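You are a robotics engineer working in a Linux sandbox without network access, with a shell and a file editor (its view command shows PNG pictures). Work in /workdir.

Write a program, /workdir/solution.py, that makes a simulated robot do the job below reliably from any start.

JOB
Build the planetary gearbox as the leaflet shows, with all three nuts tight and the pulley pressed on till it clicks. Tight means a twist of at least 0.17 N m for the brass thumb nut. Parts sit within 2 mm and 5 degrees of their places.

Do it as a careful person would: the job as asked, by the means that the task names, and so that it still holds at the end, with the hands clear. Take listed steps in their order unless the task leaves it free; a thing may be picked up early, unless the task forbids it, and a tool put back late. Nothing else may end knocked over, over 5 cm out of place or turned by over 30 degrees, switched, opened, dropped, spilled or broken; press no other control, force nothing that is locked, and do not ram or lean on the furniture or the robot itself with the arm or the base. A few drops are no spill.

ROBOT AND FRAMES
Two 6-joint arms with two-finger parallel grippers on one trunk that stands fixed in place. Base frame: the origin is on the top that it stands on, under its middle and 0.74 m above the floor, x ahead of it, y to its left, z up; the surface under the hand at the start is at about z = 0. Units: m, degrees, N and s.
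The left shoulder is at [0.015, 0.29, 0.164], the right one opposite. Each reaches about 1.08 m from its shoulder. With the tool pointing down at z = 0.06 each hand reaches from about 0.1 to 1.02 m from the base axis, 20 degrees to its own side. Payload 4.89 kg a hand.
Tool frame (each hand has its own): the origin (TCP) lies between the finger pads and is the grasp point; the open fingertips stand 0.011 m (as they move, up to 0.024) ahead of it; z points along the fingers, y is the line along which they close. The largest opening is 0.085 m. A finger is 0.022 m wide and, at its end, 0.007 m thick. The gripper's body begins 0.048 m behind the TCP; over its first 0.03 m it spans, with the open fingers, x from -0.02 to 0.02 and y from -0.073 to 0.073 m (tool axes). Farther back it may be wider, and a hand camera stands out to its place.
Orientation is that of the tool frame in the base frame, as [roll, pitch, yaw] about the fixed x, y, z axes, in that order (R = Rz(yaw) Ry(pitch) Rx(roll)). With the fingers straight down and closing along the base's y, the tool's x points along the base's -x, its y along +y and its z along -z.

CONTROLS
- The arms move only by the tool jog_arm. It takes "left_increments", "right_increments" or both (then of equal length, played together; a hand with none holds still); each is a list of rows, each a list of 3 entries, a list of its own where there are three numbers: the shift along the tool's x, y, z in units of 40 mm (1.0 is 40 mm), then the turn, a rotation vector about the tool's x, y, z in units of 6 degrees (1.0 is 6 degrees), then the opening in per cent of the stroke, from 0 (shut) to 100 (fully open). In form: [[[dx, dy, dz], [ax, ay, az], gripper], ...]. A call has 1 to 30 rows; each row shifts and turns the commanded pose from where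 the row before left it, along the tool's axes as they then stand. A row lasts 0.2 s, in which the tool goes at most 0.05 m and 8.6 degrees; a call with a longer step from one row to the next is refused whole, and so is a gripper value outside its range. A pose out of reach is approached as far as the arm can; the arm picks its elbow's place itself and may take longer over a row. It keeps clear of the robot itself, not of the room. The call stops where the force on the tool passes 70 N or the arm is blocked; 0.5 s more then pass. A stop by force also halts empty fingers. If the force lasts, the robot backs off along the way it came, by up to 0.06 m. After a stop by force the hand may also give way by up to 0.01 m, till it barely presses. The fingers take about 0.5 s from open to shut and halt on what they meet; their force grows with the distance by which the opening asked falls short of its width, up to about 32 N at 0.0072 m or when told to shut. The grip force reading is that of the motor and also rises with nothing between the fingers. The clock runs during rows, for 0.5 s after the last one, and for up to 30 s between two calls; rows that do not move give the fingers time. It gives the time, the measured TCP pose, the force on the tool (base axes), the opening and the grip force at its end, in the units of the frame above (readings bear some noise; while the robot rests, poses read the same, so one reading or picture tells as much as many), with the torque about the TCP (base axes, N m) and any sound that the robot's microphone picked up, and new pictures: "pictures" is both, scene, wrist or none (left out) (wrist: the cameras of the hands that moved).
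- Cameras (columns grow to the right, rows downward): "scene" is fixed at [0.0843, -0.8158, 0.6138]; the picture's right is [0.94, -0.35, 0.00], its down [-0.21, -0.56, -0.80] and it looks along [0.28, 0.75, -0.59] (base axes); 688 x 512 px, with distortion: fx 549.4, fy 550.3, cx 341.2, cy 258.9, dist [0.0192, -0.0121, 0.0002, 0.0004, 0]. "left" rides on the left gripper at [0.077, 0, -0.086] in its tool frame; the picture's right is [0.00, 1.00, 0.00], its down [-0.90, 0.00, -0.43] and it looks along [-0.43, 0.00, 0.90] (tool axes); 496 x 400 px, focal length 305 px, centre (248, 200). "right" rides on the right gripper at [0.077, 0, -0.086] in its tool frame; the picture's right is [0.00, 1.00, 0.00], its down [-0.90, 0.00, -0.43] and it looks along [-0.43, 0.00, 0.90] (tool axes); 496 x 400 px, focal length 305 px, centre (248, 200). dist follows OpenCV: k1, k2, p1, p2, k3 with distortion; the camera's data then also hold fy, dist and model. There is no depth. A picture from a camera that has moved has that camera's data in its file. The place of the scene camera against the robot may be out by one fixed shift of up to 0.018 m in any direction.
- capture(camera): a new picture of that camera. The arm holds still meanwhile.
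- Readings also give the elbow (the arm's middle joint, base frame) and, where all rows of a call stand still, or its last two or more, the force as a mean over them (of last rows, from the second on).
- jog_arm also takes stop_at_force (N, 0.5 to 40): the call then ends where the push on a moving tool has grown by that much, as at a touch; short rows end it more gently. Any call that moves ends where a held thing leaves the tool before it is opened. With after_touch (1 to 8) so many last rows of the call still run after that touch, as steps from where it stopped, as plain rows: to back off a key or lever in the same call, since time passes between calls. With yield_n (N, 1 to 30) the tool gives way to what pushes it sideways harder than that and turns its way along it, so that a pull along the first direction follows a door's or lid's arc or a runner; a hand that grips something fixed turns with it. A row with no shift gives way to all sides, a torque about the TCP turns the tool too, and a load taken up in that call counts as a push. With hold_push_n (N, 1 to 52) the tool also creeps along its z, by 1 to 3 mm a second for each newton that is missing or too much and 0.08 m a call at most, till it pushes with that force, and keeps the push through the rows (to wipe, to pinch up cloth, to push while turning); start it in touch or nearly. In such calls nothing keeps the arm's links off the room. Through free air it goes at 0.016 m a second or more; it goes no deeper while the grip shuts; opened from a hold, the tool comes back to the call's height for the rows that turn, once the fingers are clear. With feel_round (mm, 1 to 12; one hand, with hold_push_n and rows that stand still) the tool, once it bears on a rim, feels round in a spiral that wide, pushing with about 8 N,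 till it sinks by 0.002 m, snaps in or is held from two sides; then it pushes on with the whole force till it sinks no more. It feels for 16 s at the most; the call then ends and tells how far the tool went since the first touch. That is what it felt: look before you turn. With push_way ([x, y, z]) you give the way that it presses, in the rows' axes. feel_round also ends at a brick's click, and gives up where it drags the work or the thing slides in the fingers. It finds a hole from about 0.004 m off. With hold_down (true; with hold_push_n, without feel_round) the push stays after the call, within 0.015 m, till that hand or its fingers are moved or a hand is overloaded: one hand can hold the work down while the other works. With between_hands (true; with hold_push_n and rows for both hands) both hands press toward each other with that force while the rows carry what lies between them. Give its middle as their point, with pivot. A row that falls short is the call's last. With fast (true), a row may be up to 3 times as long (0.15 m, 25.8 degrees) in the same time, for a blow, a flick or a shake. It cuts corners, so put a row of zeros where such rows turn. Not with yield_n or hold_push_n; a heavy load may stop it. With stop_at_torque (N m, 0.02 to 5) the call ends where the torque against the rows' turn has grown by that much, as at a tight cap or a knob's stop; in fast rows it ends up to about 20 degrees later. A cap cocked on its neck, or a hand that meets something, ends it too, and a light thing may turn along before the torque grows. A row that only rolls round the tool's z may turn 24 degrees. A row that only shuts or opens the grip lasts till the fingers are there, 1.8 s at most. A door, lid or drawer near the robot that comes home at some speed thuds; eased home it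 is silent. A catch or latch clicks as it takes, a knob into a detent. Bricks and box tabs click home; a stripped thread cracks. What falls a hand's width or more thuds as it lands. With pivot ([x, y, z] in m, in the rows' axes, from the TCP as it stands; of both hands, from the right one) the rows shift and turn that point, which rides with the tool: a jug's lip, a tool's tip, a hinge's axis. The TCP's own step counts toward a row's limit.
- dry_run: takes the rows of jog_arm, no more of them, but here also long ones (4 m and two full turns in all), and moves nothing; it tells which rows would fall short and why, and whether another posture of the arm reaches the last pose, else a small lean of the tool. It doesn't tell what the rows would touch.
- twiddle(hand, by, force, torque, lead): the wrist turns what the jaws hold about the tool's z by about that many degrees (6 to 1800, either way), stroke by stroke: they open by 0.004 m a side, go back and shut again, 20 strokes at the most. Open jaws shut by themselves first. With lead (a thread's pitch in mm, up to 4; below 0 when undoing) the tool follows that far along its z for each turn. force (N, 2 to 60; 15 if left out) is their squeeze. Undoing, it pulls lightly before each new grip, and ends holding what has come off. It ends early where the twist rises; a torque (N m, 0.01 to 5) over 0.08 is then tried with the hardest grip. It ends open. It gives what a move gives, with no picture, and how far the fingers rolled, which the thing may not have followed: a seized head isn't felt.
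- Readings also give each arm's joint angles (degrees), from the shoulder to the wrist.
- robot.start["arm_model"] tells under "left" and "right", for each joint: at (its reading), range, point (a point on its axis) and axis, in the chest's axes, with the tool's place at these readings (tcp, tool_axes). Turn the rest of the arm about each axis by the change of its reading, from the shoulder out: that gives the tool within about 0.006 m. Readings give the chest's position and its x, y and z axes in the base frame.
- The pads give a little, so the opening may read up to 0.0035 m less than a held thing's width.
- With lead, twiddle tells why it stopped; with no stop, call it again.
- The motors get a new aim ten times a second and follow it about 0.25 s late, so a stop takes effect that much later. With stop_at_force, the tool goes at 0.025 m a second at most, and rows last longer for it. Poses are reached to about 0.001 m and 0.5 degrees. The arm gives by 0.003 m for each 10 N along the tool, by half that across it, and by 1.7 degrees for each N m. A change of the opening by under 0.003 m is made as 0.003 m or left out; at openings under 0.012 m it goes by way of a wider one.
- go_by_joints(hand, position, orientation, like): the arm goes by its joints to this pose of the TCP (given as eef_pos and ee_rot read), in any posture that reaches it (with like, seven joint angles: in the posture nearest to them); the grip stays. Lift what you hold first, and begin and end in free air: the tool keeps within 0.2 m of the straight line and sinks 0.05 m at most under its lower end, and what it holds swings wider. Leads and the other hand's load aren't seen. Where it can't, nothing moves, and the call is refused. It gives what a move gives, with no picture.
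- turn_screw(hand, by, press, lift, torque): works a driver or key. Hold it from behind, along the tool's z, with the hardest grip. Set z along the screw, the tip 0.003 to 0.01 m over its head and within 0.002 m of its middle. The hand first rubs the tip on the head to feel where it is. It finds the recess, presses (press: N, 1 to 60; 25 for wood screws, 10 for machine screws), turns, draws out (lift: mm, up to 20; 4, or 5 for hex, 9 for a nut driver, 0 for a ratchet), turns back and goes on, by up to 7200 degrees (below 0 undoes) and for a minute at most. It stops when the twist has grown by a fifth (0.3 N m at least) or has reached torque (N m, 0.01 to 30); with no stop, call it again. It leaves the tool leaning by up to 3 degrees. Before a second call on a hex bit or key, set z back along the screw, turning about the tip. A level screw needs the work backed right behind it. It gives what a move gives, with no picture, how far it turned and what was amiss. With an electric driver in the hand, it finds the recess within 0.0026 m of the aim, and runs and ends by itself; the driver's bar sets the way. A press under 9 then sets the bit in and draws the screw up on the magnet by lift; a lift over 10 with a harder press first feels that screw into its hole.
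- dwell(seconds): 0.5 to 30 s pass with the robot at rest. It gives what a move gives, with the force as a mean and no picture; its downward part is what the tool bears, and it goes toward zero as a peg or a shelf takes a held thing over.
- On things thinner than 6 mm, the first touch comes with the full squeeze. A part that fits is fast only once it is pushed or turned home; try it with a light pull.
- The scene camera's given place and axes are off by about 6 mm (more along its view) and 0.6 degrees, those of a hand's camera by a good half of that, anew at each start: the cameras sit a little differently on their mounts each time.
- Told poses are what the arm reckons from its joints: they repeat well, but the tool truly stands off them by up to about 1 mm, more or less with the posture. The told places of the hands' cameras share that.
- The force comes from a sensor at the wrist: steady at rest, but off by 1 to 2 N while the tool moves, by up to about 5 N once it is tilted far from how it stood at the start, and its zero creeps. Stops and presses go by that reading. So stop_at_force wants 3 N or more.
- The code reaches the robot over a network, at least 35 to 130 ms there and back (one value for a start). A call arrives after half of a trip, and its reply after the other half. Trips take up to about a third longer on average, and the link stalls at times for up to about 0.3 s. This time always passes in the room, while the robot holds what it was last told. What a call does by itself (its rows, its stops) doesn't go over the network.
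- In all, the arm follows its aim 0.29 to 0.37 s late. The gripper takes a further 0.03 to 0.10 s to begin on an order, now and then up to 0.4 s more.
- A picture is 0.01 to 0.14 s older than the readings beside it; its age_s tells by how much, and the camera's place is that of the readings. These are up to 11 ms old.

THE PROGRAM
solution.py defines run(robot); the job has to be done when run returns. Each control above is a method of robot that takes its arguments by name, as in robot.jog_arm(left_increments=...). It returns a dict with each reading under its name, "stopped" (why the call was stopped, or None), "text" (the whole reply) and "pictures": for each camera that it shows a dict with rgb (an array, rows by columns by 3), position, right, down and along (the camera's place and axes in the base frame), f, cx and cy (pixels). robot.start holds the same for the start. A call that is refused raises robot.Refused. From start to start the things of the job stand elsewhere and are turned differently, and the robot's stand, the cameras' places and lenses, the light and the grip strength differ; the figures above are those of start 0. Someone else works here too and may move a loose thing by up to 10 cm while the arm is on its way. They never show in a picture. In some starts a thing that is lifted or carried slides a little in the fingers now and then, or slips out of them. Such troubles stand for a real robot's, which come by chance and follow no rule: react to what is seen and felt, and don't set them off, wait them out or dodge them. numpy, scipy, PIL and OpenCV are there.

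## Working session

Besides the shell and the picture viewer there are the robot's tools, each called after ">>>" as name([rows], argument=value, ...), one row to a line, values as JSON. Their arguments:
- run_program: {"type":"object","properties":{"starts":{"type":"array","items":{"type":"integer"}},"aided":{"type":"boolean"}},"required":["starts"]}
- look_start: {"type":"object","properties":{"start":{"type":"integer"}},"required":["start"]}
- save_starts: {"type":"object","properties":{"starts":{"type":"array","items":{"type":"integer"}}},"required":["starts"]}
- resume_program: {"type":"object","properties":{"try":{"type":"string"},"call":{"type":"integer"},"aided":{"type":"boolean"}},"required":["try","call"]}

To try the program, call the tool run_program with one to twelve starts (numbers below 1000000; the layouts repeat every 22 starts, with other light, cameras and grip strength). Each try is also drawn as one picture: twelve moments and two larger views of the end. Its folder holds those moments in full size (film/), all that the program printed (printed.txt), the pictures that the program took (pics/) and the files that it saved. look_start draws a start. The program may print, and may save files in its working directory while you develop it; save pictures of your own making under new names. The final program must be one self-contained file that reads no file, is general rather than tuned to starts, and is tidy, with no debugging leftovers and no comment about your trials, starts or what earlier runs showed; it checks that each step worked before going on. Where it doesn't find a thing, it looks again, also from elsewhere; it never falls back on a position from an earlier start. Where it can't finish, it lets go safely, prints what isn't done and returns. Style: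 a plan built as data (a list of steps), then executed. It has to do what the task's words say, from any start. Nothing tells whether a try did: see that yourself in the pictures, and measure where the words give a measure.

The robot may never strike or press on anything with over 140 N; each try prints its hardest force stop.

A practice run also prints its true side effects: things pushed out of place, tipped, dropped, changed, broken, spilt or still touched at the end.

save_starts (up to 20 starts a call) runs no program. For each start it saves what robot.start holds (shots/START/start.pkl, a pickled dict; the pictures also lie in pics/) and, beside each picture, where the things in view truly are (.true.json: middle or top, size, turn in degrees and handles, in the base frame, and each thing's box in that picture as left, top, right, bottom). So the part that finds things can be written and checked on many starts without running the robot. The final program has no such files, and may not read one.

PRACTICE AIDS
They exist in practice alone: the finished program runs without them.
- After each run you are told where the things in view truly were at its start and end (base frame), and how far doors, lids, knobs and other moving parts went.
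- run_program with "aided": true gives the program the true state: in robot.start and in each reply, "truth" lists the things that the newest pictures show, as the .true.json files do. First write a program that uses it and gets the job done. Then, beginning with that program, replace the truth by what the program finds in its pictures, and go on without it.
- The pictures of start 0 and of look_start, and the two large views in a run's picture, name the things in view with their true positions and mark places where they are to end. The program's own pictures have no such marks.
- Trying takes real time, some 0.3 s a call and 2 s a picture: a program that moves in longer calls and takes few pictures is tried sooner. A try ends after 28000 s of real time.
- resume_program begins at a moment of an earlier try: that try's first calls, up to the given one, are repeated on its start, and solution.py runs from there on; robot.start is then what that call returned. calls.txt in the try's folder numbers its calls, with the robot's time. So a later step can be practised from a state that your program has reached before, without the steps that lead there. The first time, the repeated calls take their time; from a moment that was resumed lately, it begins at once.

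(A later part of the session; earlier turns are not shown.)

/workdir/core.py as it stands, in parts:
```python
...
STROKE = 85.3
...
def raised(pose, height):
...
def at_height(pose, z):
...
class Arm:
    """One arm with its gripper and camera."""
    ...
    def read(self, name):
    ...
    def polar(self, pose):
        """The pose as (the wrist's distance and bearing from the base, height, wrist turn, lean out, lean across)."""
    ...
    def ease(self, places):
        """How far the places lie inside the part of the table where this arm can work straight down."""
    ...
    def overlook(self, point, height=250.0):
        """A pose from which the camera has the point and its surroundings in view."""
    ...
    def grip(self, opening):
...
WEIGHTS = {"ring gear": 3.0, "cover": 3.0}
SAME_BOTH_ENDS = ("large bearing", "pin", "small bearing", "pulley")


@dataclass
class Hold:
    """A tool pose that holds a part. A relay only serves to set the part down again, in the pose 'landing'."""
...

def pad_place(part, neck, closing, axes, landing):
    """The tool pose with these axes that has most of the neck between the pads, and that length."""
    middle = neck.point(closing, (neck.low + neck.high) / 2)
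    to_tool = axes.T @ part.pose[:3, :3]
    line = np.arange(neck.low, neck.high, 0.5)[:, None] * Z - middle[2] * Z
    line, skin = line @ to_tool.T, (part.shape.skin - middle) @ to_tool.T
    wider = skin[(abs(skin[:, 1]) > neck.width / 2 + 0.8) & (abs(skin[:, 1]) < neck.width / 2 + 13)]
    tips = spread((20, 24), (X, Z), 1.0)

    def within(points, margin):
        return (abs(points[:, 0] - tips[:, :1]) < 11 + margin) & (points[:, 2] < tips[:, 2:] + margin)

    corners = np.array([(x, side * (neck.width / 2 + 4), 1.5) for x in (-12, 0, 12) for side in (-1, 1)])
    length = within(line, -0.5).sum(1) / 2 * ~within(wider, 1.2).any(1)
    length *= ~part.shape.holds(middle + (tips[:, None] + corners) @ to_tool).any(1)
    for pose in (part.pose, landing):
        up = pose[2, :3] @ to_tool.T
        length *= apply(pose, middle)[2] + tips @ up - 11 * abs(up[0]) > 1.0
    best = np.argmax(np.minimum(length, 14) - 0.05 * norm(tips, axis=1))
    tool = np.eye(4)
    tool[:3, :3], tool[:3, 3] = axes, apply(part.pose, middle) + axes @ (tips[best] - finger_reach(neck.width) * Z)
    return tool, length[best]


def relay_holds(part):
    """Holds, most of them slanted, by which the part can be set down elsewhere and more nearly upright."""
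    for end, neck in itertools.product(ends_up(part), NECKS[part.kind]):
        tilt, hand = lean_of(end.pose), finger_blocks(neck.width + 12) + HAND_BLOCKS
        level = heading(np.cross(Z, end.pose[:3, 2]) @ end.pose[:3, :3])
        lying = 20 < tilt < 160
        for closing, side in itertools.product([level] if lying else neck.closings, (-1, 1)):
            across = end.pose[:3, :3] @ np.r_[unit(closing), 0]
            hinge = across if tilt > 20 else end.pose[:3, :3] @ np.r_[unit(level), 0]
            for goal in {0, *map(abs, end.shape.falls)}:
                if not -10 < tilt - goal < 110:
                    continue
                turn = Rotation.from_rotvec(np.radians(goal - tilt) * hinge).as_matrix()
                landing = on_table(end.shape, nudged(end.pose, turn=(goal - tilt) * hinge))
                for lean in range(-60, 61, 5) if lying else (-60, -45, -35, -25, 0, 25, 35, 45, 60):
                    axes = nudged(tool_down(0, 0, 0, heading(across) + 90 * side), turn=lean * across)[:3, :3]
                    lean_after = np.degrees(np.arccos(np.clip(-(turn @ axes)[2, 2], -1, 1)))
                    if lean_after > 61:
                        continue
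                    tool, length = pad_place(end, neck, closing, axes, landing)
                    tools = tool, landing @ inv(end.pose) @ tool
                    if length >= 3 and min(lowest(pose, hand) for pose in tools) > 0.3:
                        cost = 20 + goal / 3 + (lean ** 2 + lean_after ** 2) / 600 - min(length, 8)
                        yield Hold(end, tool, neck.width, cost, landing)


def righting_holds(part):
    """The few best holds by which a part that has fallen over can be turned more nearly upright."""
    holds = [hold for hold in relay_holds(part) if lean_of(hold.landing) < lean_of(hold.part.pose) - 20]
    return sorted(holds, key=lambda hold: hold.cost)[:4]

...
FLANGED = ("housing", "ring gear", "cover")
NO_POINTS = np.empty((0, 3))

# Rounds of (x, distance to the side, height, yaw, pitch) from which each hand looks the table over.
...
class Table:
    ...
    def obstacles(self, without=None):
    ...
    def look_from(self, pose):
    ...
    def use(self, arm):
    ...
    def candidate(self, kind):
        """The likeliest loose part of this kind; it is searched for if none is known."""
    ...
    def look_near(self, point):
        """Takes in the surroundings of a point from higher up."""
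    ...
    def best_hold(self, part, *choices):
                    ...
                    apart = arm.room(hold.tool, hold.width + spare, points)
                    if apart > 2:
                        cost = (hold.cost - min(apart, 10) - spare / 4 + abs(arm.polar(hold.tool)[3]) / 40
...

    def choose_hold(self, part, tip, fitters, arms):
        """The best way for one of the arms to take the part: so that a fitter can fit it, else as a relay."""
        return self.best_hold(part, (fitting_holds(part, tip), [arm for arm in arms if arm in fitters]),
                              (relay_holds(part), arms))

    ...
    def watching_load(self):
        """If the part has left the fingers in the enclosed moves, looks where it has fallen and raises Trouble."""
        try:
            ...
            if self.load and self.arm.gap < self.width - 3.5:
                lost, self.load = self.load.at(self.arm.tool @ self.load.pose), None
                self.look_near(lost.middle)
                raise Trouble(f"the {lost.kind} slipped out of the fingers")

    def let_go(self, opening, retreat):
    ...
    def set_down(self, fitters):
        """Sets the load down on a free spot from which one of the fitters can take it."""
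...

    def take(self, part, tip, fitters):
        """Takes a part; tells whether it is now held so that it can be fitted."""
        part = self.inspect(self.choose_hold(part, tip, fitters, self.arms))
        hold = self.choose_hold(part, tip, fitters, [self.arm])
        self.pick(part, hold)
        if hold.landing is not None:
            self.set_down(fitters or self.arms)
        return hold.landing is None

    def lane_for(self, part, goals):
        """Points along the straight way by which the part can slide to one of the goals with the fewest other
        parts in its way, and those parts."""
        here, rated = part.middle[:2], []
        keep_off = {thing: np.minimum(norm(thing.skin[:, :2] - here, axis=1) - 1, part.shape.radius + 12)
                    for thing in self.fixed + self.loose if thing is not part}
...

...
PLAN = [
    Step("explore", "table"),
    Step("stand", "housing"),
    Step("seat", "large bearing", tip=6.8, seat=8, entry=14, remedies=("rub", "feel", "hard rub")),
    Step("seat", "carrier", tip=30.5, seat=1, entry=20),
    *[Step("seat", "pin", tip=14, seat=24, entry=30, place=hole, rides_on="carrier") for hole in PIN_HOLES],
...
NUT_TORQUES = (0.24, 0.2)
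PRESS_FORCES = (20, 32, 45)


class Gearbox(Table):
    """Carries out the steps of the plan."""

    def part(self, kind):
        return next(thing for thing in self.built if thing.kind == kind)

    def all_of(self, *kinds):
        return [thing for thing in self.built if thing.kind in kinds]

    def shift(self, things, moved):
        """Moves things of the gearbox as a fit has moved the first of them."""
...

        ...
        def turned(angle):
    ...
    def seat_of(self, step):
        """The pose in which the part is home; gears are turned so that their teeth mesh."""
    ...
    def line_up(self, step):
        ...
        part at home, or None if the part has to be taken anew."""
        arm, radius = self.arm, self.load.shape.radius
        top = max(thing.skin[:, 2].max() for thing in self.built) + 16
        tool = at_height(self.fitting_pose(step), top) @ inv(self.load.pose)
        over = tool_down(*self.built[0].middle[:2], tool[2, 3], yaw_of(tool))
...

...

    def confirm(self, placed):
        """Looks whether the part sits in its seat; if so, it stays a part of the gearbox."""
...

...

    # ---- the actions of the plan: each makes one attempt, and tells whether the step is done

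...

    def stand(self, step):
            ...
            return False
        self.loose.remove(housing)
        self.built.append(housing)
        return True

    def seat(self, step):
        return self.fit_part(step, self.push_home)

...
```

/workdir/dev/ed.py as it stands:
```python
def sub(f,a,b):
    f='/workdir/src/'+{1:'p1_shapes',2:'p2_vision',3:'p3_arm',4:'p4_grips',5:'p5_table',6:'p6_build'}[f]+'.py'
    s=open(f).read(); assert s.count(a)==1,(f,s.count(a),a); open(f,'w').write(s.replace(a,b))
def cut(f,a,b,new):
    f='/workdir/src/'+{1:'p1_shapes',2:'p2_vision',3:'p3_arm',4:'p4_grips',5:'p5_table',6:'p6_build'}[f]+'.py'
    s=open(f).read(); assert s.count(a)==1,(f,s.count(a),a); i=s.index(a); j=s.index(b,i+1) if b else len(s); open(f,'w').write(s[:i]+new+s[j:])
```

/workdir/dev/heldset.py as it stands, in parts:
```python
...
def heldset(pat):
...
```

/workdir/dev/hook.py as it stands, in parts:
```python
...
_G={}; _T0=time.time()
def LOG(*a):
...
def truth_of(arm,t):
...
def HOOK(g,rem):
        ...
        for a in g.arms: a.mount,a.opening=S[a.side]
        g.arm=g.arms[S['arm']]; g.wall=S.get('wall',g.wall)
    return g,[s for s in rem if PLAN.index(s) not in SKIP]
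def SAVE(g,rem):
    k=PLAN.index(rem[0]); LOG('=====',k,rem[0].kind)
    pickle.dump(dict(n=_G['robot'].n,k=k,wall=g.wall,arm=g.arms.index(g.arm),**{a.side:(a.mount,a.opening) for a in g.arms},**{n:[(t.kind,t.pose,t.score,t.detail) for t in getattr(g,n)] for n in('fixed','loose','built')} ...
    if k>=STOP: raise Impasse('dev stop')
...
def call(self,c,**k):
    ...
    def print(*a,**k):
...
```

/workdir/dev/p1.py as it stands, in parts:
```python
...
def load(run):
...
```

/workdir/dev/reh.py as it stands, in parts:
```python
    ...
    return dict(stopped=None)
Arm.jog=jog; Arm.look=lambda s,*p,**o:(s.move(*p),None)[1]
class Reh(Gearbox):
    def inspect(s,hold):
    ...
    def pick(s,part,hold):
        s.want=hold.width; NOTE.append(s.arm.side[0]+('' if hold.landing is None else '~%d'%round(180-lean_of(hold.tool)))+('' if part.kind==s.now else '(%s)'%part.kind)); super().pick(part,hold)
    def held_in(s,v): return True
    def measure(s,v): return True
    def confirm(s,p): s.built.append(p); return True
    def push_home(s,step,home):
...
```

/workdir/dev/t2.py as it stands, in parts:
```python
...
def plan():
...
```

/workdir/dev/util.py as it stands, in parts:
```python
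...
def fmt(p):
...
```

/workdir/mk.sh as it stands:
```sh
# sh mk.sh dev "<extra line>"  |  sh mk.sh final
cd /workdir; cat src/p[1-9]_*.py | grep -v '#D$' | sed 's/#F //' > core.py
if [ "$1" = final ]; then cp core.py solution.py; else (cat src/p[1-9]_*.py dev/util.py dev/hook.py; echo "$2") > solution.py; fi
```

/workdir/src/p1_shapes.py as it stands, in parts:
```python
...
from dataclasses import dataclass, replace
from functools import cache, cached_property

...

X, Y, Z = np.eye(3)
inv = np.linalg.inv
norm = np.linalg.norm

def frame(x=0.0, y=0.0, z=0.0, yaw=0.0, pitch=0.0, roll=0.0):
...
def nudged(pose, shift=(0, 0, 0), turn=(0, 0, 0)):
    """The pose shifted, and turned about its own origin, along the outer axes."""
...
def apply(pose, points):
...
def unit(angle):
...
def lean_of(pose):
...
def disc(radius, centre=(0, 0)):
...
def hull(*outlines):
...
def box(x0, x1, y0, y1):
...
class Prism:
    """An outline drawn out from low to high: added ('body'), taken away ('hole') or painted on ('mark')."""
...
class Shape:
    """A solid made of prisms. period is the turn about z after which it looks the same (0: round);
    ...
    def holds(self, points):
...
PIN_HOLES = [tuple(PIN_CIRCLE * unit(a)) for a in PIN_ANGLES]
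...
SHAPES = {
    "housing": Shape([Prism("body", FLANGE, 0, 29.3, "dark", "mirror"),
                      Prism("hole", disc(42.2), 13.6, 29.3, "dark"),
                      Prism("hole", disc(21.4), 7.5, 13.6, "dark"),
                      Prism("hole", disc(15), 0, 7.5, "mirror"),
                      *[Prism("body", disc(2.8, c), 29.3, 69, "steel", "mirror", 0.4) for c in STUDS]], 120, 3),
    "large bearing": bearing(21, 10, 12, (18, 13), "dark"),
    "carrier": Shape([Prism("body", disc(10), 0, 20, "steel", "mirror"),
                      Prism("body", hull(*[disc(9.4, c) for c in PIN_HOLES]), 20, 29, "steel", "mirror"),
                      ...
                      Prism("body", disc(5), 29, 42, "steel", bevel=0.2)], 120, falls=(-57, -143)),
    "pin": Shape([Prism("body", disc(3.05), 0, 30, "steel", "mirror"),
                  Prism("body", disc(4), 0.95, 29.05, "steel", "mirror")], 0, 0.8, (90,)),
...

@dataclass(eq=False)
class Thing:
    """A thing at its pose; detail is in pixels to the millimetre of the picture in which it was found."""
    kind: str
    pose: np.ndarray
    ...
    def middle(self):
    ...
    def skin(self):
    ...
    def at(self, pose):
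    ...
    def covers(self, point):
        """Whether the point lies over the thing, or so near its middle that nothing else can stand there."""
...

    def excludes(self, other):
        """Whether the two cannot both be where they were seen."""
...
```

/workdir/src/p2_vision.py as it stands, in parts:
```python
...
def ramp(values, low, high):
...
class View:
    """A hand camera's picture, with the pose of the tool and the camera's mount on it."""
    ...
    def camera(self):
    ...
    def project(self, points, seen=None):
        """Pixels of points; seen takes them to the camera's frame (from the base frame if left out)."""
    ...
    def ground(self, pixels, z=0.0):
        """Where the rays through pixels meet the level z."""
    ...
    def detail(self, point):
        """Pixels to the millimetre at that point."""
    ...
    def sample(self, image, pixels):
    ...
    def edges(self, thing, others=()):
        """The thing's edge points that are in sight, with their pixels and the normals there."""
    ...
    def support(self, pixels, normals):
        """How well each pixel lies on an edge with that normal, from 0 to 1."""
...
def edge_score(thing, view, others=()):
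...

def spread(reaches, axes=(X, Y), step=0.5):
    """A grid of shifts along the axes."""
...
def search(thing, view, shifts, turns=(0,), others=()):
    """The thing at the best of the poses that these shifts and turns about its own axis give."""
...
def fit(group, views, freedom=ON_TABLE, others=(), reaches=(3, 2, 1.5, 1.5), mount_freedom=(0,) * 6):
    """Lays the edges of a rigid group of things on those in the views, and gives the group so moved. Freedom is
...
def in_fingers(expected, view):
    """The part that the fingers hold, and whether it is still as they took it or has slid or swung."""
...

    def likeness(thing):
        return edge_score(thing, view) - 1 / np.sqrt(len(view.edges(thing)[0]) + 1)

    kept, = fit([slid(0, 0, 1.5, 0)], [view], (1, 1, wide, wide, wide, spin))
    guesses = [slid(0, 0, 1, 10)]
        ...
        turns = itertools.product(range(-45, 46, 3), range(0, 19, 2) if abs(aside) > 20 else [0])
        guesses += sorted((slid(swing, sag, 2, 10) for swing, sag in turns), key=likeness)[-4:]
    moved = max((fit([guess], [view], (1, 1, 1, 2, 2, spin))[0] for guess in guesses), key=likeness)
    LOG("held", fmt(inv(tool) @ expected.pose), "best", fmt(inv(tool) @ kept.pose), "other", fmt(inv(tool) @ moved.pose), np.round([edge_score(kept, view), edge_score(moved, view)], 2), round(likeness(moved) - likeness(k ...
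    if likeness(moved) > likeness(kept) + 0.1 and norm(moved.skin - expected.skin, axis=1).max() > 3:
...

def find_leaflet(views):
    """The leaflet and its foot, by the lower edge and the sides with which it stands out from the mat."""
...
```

```bash
cd /workdir
cat > /tmp/e.py <<'E'
from ed import *
cut(1,'''    "carrier": Shape(''','''    "pin": Shape(''','''    "carrier": Shape([Prism("body", disc(10), 0, 21, "steel", "mirror"),
                      Prism("body", hull(*[disc(9, c) for c in PIN_HOLES]), 21, 29, "steel", "mirror"),
                      *[Prism("hole", disc(4.15, c), 23, 29, "mirror") for c in PIN_HOLES],
                      Prism("body", disc(4.05), 29, 42),
                      Prism("body", disc(5), 29, 41.05)], 120, falls=(-57, -143)),
''')
sub(2,'''def find_leaflet(views):''','''def changes(view, before, motion):
    """For each pixel, how far it differs from an earlier view from the same place; motion leads back to then."""
    corners = np.float32(box(100, 400, 50, 250))
    warp = cv2.getPerspectiveTransform(np.float32(before.project(apply(motion, view.ground(corners, 40)))), corners)
    old, near = cv2.warpPerspective(before.tones, warp, view.clear.shape[::-1]), np.ones((3, 3))
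    beyond = np.maximum(view.tones - cv2.dilate(old, near), cv2.erode(old, near) - view.tones).max(2)
    return ramp(beyond - 3 * view.grain, 2, 12) * view.clear


def any_attitude(kind):
    """Poses, with its middle at the origin, that cover all the ways in which a part may have come to rest."""
    shape = SHAPES[kind]
    step, steepest = (8, 64) if shape.radius > 50 else (15, 90 if kind in SAME_BOTH_ENDS else 180)
    spins = np.arange(0, shape.period or 1, 10)
    for tilt in range(0, steepest + 1, step):
        for bearing in np.linspace(0, 360, int(360 / step * unit(tilt)[1]) + 1, endpoint=False):
            yield from (frame(yaw=bearing, roll=tilt) @ frame(z=-shape.height / 2, yaw=spin) for spin in spins)


def find_stray(kind, views, changed, built):
    """The part that has fallen on or against the gearbox, or None; changed tells where the first views differ
    from those taken before."""
    shape, first, second = SHAPES[kind], *views[:2]
    size = np.hypot(shape.radius, shape.height / 2)
    places = spread((90, 90, 51), (X, Y, Z), 3) + [*built[0].middle[:2], 54]
    votes = np.min([view.sample(cv2.GaussianBlur(change, (0, 0), 0.6 * size * view.detail(built[0].middle)),
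                                view.project(places)) for view, change in zip(views, changed)], axis=0)
    LOG("stray votes", votes.max().round(2), places[votes.argmax()].round())  #D
    if votes.max() < 0.04:
        return None
    centre = places[votes.argmax()]
    sight = (centre - first.camera[:3, 3]) / norm(centre - first.camera[:3, 3])
    across, along_sight = spread((size / 2 + 2,) * 2, first.camera[:3, :2].T, 1), spread((12,), [sight], 1)

    def rating(thing):
        return np.mean([likeness(thing, view, built) for view in views])

    def settled(thing):
        for reaches in ((6, 4, 3, 2), (3, 2, 1.5)):
            thing, = fit([thing], views, (4, 4, 4, 10, 10, 10), built, reaches)
            thing = search(thing, first, np.zeros((1, 3)), np.arange(-15, 15, 1.5) if shape.period else (0,), built)
        return thing

    guesses = [search(search(Thing(kind, nudged(pose, centre)), first, across), second, along_sight)
               for pose in any_attitude(kind)]
    found = [settled(thing) for thing in sorted(guesses, key=lambda t: -sum(edge_score(t, v) for v in views))[:25]]
    best = max((thing for thing in found if not any(thing.sinks_into(solid) for solid in built)), key=rating, default=None)
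    LOG("stray", best and (fmt(best.pose), best.middle.round(1), round(lean_of(best.pose)), round(rating(best), 2)))  #D
    return best if best and rating(best) > 0.3 else None


def find_leaflet(views):''')
sub(2,'''    def likeness(thing):
        return edge_score(thing, view) - 1 / np.sqrt(len(view.edges(thing)[0]) + 1)

''','''    rating = partial(likeness, view=view)
''')
s=open('/workdir/src/p2_vision.py').read()
s=s.replace('key=likeness','key=rating').replace('likeness(moved)','rating(moved)').replace('likeness(kept)','rating(kept)')
open('/workdir/src/p2_vision.py','w').write(s)
sub(2,'''def spread(reaches''','''def likeness(thing, view, others=()):
    """The edge score, less what so few edge points as are in sight may have by chance."""
    _, pixels, normals = view.edges(thing, others)
    return view.support(pixels, normals).mean() - len(pixels) ** -0.5 if len(pixels) >= 12 else 0.0


def spread(reaches''')
sub(1,'import cache, cached_property','import cache, cached_property, partial')
sub(1,'''    def excludes(self, other):''','''    def sinks_into(self, other):
        """Whether much of it would lie within the other."""
        core = self.middle + 0.85 * (self.skin - self.middle)
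        core = core[self.shape.holds(apply(inv(self.pose), core))]
        return other.shape.holds(apply(inv(other.pose), core)).mean() > 0.15

    def excludes(self, other):''')
# grips that keep clear of what stands near
sub(4,'''def pad_place(part, neck, closing, axes, landing):
    """The tool pose with these axes that has most of the neck between the pads, and that length."""''','''def pad_place(part, neck, closing, axes, landing, near):
    """The tool pose with these axes that has most of the neck between the pads while the fingers keep off the
    points near it, and that length."""''')
sub(4,'''    tips = spread((20, 24), (X, Z), 1.0)
''','''    near = (near - apply(part.pose, middle)) @ axes
    beside = abs(near[:, 1]) - neck.width / 2
    near = (near + np.outer(np.where(beside > 11.5, 5, -1), Z))[(beside > -1.5) & (beside < 18) & (near[:, 2] < 26)]
    tips = spread((20, 24), (X, Z), 1.0)
''')
sub(4,'''~within(wider, 1.2).any(1)''','''~within(np.vstack([wider, near]), 1.2).any(1)''')
sub(4,'''def relay_holds(part):
    """Holds, most of them slanted, by which the part can be set down elsewhere and more nearly upright."""
''','''def relay_holds(part, points):
    """Holds, most of them slanted, by which the part can be set down elsewhere and more nearly upright."""
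    near = points[norm(points - part.middle, axis=1) < part.shape.radius + 35]
''')
sub(4,'pad_place(end, neck, closing, axes, landing)','pad_place(end, neck, closing, axes, landing, near)')
sub(4,'relay_holds(part) if lean_of','relay_holds(part, NO_POINTS) if lean_of')
sub(4,'''SAME_BOTH_ENDS = ("large bearing", "pin", "small bearing", "pulley")
''','')
sub(1,'''

@dataclass(eq=False)
class Thing:''','''SAME_BOTH_ENDS = ("large bearing", "pin", "small bearing", "pulley")


@dataclass(eq=False)
class Thing:''')
sub(5,'''NO_POINTS = np.empty((0, 3))
''','')
sub(1,'''X, Y, Z = np.eye(3)
''','''X, Y, Z = np.eye(3)
NO_POINTS = np.empty((0, 3))
''')
sub(5,'''(relay_holds(part), arms))''','''(relay_holds(part, self.obstacles(part)), arms))''')
sub(5,'''                if apart > 2:''' if False else '''                    if apart > 2:''','''                    if apart > 1.2:''')
sub(5,'''                lost, self.load = self.load.at(self.arm.tool @ self.load.pose), None
''','''                lost = self.load.at(self.arm.tool @ self.load.pose)
''')
sub(5,'''                self.look_near(lost.middle)
''','''                self.let_go(self.width + 7, 60)
                self.look_near(lost.middle)
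''')
cut(5,'''    def take(self, part, tip, fitters):''','''    def lane_for(''','''    def take(self, part, tip, fitters):
        """Has a close look at a part and takes it; tells whether it is now held so that it can be fitted."""
        part = self.inspect(self.choose_hold(part, tip, fitters, self.arms))
        return self.seize(part, self.choose_hold(part, tip, fitters, [self.arm]), fitters)

    def seize(self, part, hold, fitters):
        """Picks the part up, and sets it down again if the hold is a relay; tells whether it is still held."""
        LOG("hold", self.arm.side, fmt(hold.tool), hold.width, hold.spare, "relay" if hold.landing is not None else "direct", "part", fmt(part.pose))  #D
        self.pick(part, hold)
        if hold.landing is not None:
            self.set_down(fitters or self.arms)
        return hold.landing is None

''')
sub(6,'''    """Carries out the steps of the plan."""
''','''    """Carries out the steps of the plan."""

    def __init__(self, robot):
        super().__init__(robot)
        self.record, self.disturbed = None, False
''')
sub(6,'''    def shift(self, things, moved):''','''    def top(self):
        return max(thing.skin[:, 2].max() for thing in self.built)

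    def shift(self, things, moved):''')
sub(6,'''        arm, radius = self.arm, self.load.shape.radius
        top = max(thing.skin[:, 2].max() for thing in self.built) + 16
''','''        arm, radius, top = self.arm, self.load.shape.radius, self.top() + 16
''')
cut(6,'''    def confirm(self, placed):''','''    # ---- the actions''','''    def look_at_gearbox(self, twist):
        """A view of the gearbox from above, with the wrist so turned."""
        view = self.look_from(self.arm.overlook(self.built[0].middle, self.top() + 72) @ frame(yaw=twist) @ frame(-25))
        self.measure(view)
        return view

    def put_on_record(self):
        """Takes and keeps two views of the gearbox, by which to find what falls on it later."""
        twists = sorted(RECORD_TWISTS, key=lambda twist: abs(twist + self.arm.polar(self.arm.tool)[3]))
        views = [self.look_at_gearbox(twist) for twist in twists]
        return Record(self.arm, views, self.built[0].pose)

    def confirm(self, placed):
        """Looks whether the part sits in its seat; if so, it stays a part of the gearbox."""
        others = list(self.built)
        self.built.append(placed)
        record = self.put_on_record()
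        for view in itertools.chain(record.views, map(self.look_at_gearbox, FURTHER_TWISTS)):
            seen, = fit([placed], [view], (1, 1, 0.2, 0.5, 0.5, 5 * bool(placed.shape.period)), others)
            LOG("placed", fmt(inv(placed.pose) @ seen.pose), round(edge_score(seen, view, others), 2), truth_of(self.arm, placed))  #D
            if edge_score(seen, view, others) > 0.42 and norm((seen.middle - placed.middle)[:2]) < 2.2:
                self.record, self.disturbed = record, False
                return True
        self.built.pop()
        return False

    def stray(self, kind):
        """The part of this kind that an earlier attempt has left on or against the gearbox, or None."""
        self.use(self.record.arm)
        views = [self.look_from(view.tool) for view in self.record.views]
        self.measure(views[-1])
        motion = self.record.pose @ inv(self.built[0].pose)
        changed = [changes(view, before, motion) for view, before in zip(views, self.record.views)]
        views += [self.look_at_gearbox(twist) for twist in FURTHER_TWISTS]
        DUMP(self, kind, views, motion)  #D
        part = find_stray(kind, views, changed, self.built)
        LOG("  truly", part and truth_of(self.arm, part))  #D
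        self.loose = [t for t in self.loose if not (self.built[0].covers(t.middle) or part and part.excludes(t))]
        self.loose += [part] if part else []
        return part

    def home_below(self, step):
        """The tool's pose for the part at home, if the part already stands straight in line with its seat."""
        held, seat = self.arm.tool @ self.load.pose, self.seat_of(step)
        if lean_of(held) < 3 and norm((held - seat)[:2, 3]) < 1.5 and held[2, 3] < step.entry + 1:
            return raised(self.arm.tool, (seat - held)[2, 3])
        return None

    def fit_part(self, step, insert):
        """Takes the step's part, inserts it and checks that it is home."""
        fitters, stray = self.fitters(step), self.stray(step.kind) if self.disturbed else None
        self.disturbed = bool(stray)
        if not (self.seize(stray, self.choose_hold(stray, step.tip, fitters, self.arms), fitters) if stray
                else self.take(self.candidate(step.kind), step.tip, fitters)):
            return False
        self.disturbed = True
        for _ in range(2):
            home = self.home_below(step)
            home = self.line_up(step) if home is None else home
            if home is None:
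                break
            placed = self.load.at(home @ self.load.pose)
            if insert(step, home):
                self.let_go(max(self.width + 7, self.arm.opening), placed.shape.height - step.tip + 10)
                return self.confirm(placed)
            with self.watching_load():
                self.arm.move(at_height(self.arm.tool, home[2, 3] + step.entry - step.seat + 10), step=4)
        return False

''')
sub(6,'''        self.loose.remove(housing)
        self.built.append(housing)
        return True
''','''        self.loose.remove(housing)
        self.built.append(housing)
        self.use(max(self.arms, key=lambda arm: min(arm.ease(housing.middle), 60) + (arm is self.arm)))
        self.record = self.put_on_record()
        return True
''')
sub(6,'''PRESS_FORCES = (20, 32, 45)
''','''PRESS_FORCES = (20, 32, 45)
RECORD_TWISTS, FURTHER_TWISTS = (-65, 65), (0, 140)


@dataclass
class Record:
    """Views of the gearbox as it was after the last step, the arm that took them, and the housing's pose then."""
    arm: Arm
    views: list
    pose: np.ndarray
''')
E
PYTHONPATH=dev python3 /tmp/e.py
cat >> dev/hook.py <<'E'
DROPS=None
def vrec(v): return (0,'',v.rgb,v.tool,v.mount,v.gap,None)
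def DUMP(g,kind,views,motion):
    n=_G['robot'].n
    pickle.dump(dict(kind=kind,views=[vrec(v) for v in views],before=[vrec(v) for v in g.record.views],motion=motion,truth=g.arm.readings.get('truth'),wall=g.wall,**{k:[(t.kind,t.pose,t.score,t.detail) for t in getattr(g,k)] for k in('fixed','loose','built')}),open('stray%d.pkl'%n,'wb'))
_line_up=Gearbox.line_up; _move=Arm.move
def line_up(g,step):
    k=PLAN.index(step); rng=_G.setdefault('rng',np.random.default_rng(int(abs(g.built[0].pose[0,3])*1e4)))
    if DROPS and k not in _G.setdefault('dropped',set()):
        _G['dropped'].add(k)
        if rng.random()<DROPS.get(k,0): _G['drop']=(rng.uniform(.2,.9),g.width)
    try: return _line_up(g,step)
    finally: _G.pop('drop',None)
def move(a,*poses,**o):
    if 'drop' in _G and o.get('step')==27:
        share,w=_G.pop('drop'); rows=a.rows(poses,27,8.4); L=np.cumsum([norm(r[0]) for r in rows]); k=int(np.searchsorted(L,share*L[-1]))
        rows=rows[:k+1]+[[[0,0,0],[0,0,0],0]]*2
        for r in rows[k:]: r[2]=(w+6)/STROKE*100
        a.call('jog_arm',**{a.side+'_increments':rows[-30:]}); LOG('DROPPED',round(share,2))
        a.opening=w+6; _move(a,raised(a.tool,50)); a.grip(0); return
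    return _move(a,*poses,**o)
Gearbox.line_up=line_up; Arm.move=move
E
python3 - <<'E'
s=open('/workdir/dev/hook.py').read()
s=s.replace("g.wall=S.get('wall',g.wall)\n","g.wall=S.get('wall',g.wall)\n        if S.get('record'): r=S['record']; g.record=Record(g.arms[r[0]],[View(dict(rgb=q[2],f=305.,cx=248.,cy=200.),*q[3:6]) for q in r[1]],r[2])\n        elif g.built: g.record=g.put_on_record()\n")
s=s.replace("k=k,wall=g.wall,","k=k,wall=g.wall,record=g.record and (g.arms.index(g.record.arm),[vrec(v) for v in g.record.views],g.record.pose),")
open('/workdir/dev/hook.py','w').write(s)
E
sed -n 40,80p dev/reh.py; python3 -c "
import pickle
for n in (0,1,5,113):
    try: p=pickle.load(open('/workdir/shots/%d/start.pkl'%n,'rb'))['pictures']; print({k:(p[k]['f'],p[k]['cx'],p[k]['cy']) for k in p})
    except Exception as e: print(e)"
```

```text
        if a<3: NOTE.append('<seat %.0f>'%a)
        return True
    run_down=push_home
    def press(s,step): return True
    def survey_views(s,st): return []
    def take_in_all(s,*a): pass
core.relocate=lambda t,*a:t
core.print=lambda *a:NOTE.append('[%s]'%a[0][:50]) if not NOTE or a[0][:50] not in NOTE[-1] else None
def world(n):
    global G
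    r=Rob(); r.start=pickle.load(open('/workdir/shots/%d/start.pkl'%n,'rb')); G=g=Reh(r)
    lx,ly,lw,rx,ry=EXTRA[n]; foot=frame(lx,ly,0,lw)@frame(-96.5)
    g.fixed+=[Thing('leaflet',foot@frame(pitch=-63)),Thing('leaflet foot',foot)]
    g.wall = spread((700, 250), (Y, Z), 30) + [g.fixed[-1].skin[:, 0].max() + 10, 0, 250]
    for t,(k,p) in zip(LAY[n],truths(LAY[n])):
        if k in NECKS or k=='housing':
            if t['tilt']>5: p=nudged(SHAPES[k].resting(-57,t['yaw']),[*p[:2,3],0])
            g.loose.append(Thing(k,p,.7))
    if n in PUL: g.loose.append(Thing('pulley',frame(*PUL[n]),.7))
    g.loose+=[Thing(k,frame(x,y),.7) for k,x,y in MORE.get(n,[])]+[Thing('shaft rest',frame(rx,ry,0,90),.8)]
    for a in g.arms: put(a,tool_down(450,a.sign*600,300,180+a.sign*40))
    return g
def disturb(g,kind,rng,topple):
    t=g.candidate(kind)
    if kind=='housing': return
    pts=g.obstacles(t); tree=cKDTree(pts[pts[:,2]<70,:2])
    for _ in range(200):
        sh=t.shape; roll=rng.choice(sh.falls) if topple and sh.falls else 0
        c=t.middle[:2]+rng.uniform(20,100)*unit(rng.uniform(0,360)); u=t.at(nudged(sh.resting(roll,rng.uniform(0,360)),[*c,0]))
        if tree.query(u.skin[:,:2])[0].min()>4 and not any(o.covers(u.middle) for o in g.loose+g.built+g.fixed[2:] if o is not t) and c[0]>0 and min(norm(c-a.base) for a in g.arms)>130:
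            t.pose=u.pose; NOTE.append('{%d,%d r%d}'%(*c,roll)); return
def play(n,seed=None,topple=False):
    g=world(n); out=[]; rng=np.random.default_rng([n,seed or 0])
    for k,step in enumerate(PLAN[1:-1]):
        NOTE.clear(); g.now=step.kind
        if seed is not None: disturb(g,step.kind,rng,topple)
        try: g.carry_out(step); ok=True
        except Impasse as e:
            ok=False
            if g.load: g.loose.append(g.load.at(g.arm.tool@g.load.pose)); NOTE.append('HELD')
            t=g.loose[-1] if g.load else g.candidate(step.kind); NOTE.append('FAIL@%d,%d'%tuple(t.middle[:2])); g.load=None
{'scene': (549.4, 341.2, 258.9), 'right': (304.9, 248.0, 200.0), 'left': (304.9, 248.0, 200.0)}
{'scene': (681.0, 341.2, 258.9), 'right': (304.9, 248.0, 200.0), 'left': (304.9, 248.0, 200.0)}
{'scene': (499.8, 341.2, 258.9), 'right': (304.9, 248.0, 200.0), 'left': (304.9, 248.0, 200.0)}
[Errno 2] No such file or directory: '/workdir/shots/113/start.pkl'
```

```bash
cd /workdir && cat > /tmp/e.py <<'E'
from ed import *
sub(6,'''        self.disturbed = bool(stray)
''','''        self.disturbed = True
''')
sub(6,'''            return False
        self.disturbed = True
''','''            return False
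''')
sub(2,'''    best = max((thing for thing in found if not any(thing.sinks_into(solid) for solid in built)), key=rating, default=None)
''','''    gearbox = cKDTree(np.vstack([solid.skin for solid in built]))
    found = [thing for thing in found if not any(map(thing.sinks_into, built))]
    best = max(found, key=rating, default=None)
''')
sub(2,'''    return best if best and rating(best) > 0.3 else None''','''    return best if best and rating(best) > 0.3 and gearbox.query(best.skin)[0].min() < 7 else None''')
E
PYTHONPATH=dev python3 /tmp/e.py
python3 - <<'E'
s=open('/workdir/dev/reh.py').read()
s=s.replace("    def held_in(s,v): return True\n","    def stray(s,k): return None\n")
s=s.replace("def confirm(s,p): s.built.append(p); return True","def confirm(s,p): s.built.append(p); s.put_on_record(); return True")
s=s.replace("core.relocate=lambda t,*a:t","core.relocate=lambda t,*a:t; core.in_fingers=lambda t,v:(t,True)")
s=s.replace("Arm.look=lambda s,*p,**o:(s.move(*p),None)[1]","import types; Arm.look=lambda s,*p,**o:(s.move(*p),types.SimpleNamespace(tool=s.tool))[1]")
open('/workdir/dev/reh.py','w').write(s)
E
sh mk.sh dev "QUICK(); DROPS={3:.3,7:.4,8:.25,9:.25,10:.25,11:.4,12:.6,13:.4,14:.4,15:.4,16:.7,17:.7}"; time python3 dev/reh.py -c 2>&1 | cut -c1-250
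```

```text
0 2:l~25l<path 0 r562 o122 z140> 10:l<path 0 r562 o75 z137> 12:r~25r~25r (11s)
1 2:l~25l<path 0 r461 o109 z140> 10:l<path 0 r402 o164 z137> 11:r~25r (11s)
2 2:l<path 0 r508 o61 z140> 3:l~25l 10:r<path 0 r455 o100 z137> 11:r~25r 13:r~25r (10s)
3 1:l~25l 2:l~45l<path 0 r524 o55 z140> 9:l~25l 10:l<path 0 r523 o116 z137> 11:r~25r 12:r~25r (14s)
4 2:l<path 0 r450 o181 z140> 3:l~35l~25l 10:r~25r<path 0 r536 o104 z137> 12:r~25r (12s)
5 2:l~25l<path 0 r502 o81 z140> 9:l~25l 10:r~25r<path 1 r499 o143 z137> (15s)
6 1:l~25l 2:l~25l<path 0 r504 o105 z140> 3:l~25l 7:l~25l 10:l<path 0 r504 o133 z137> 15:r~35r (17s)
7 1:r~25r 2:l<path 0 r506 o105 z140> 3:l~25l 10:r<path 1 r492 o104 z137> 14:r~35r (11s)
8 0:r~0(carrier)l~0(pin)l 2:l<path 0 r335 o172 z140> 6:r<path 30 r566 o-18 z141> 7:<path 30 r494 o-18 z141>r<path 30 r566 o-18 z141><path 30 r566 o-18 z141> 10:l<path 0 r335 o173 z137> 11:r<path 30 r560 o-18 z161><path 30 r566 o-18 z161> 13:r<path 30
9 2:l<path 0 r511 o65 z140> 10:r~25r<path 1 r453 o167 z137> 14:r~25r 15:r~35r (10s)
10 2:l~25l<path 0 r464 o117 z140> 4:l~25l 8:l~25l 10:r<path 1 r540 o108 z137> (13s)
11 2:l~25l<path 0 r461 o99 z140> 5:l~35l 10:r<path 0 r478 o56 z137> 11:r~25r 16:r~25r (16s)
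12 1:[While trying to seat the large bearing: the large ]FAIL@220,330 2:l~25l<path 0 r437 o131 z140> 10:r<path 0 r477 o33 z137> 15:r~25r (15s)
13 1:l~35l 2:l<path 0 r486 o13 z140> 10:r~25r<path 0 r382 o117 z137> 12:r~25r 16:r~25r (12s)
14 2:r<path 0 r538 o30 z140> 5:l~25l 9:l~25l 10:l<path 0 r424 o126 z137> 12:r~25r 13:r~25r (12s)
15 2:l<path 0 r508 o21 z140> 5:l~25r 10:r<path 1 r365 o132 z137> 15:r~25r (13s)
16 1:l~25l 2:l<path 0 r513 o121 z140> 5:l~25l 8:l~25l~25l 10:l<path 0 r513 o169 z137> 12:<path 19 r367 o45 z401>r<path 8 r342 o45 z401> 13:r~25r (16s)
17 2:l<path 0 r416 o137 z140> 10:l<path 1 r416 o101 z137> 15:r~25r (8s)
18 2:l<path 0 r497 o72 z140> 7:l~25l 10:r~25r<path 1 r461 o151 z137> (12s)
19 1:l~25l 2:l~25l<path 0 r410 o126 z140> 4:l~25l 10:l<path 1 r410 o83 z137> 11:r~25r 15:<path 20 r306 o52 z393>r (15s)
20 2:l~25l<path 0 r455 o138 z140> 9:l~35l 10:r<path 2 r470 o118 z137> 11:r~25r 12:r~25r (14s)
21 1:l~25l 2:l<path 0 r346 o205 z140> 7:l<path 2 r481 o427 z353> 9:l~35l 10:l<path 0 r346 o201 z137> 11:r~25r (12s)
real	4m43.788s
user	4m43.437s
sys	0m0.480s
```

```bash
cd /workdir && grep -c "relay" runs/026_*/log.txt | tr '\n' ' '; cat dev/sum.sh
```

```text
runs/026_start330/log.txt:1 runs/026_start333/log.txt:4 runs/026_start334/log.txt:4 runs/026_start335/log.txt:3 runs/026_start337/log.txt:2 runs/026_start338/log.txt:4 runs/026_start339/log.txt:3 runs/026_start340/log.txt:3 runs/026_start341/log.txt:6 runs/026_start342/log.txt:3 runs/026_start343/log.txt:4 runs/026_start351/log.txt:2 for r in "$@"; do echo "== $r"; grep -E "=====|rubbed|felt|placed|lowered|PRINT|set down|twiddled|pressed" runs/$r/log.txt | sed -E 's/^\[([0-9]+) ([0-9]+)s [0-9]+r\] //' | awk '/=====/{printf " |%s",$2} /^lowered/{printf " L%.1f",$4} /^rubbed/{printf " R"} /^felt/{printf "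 FEEL"} /^set down/{printf " relay"} /^twiddled/{printf " T%.1f",$4} /^pressed/{printf " F%s",$2} /^placed/{printf " P%s",$9} /PRINT/{printf " [%s]",substr($0,7,60)}'; echo; done
```

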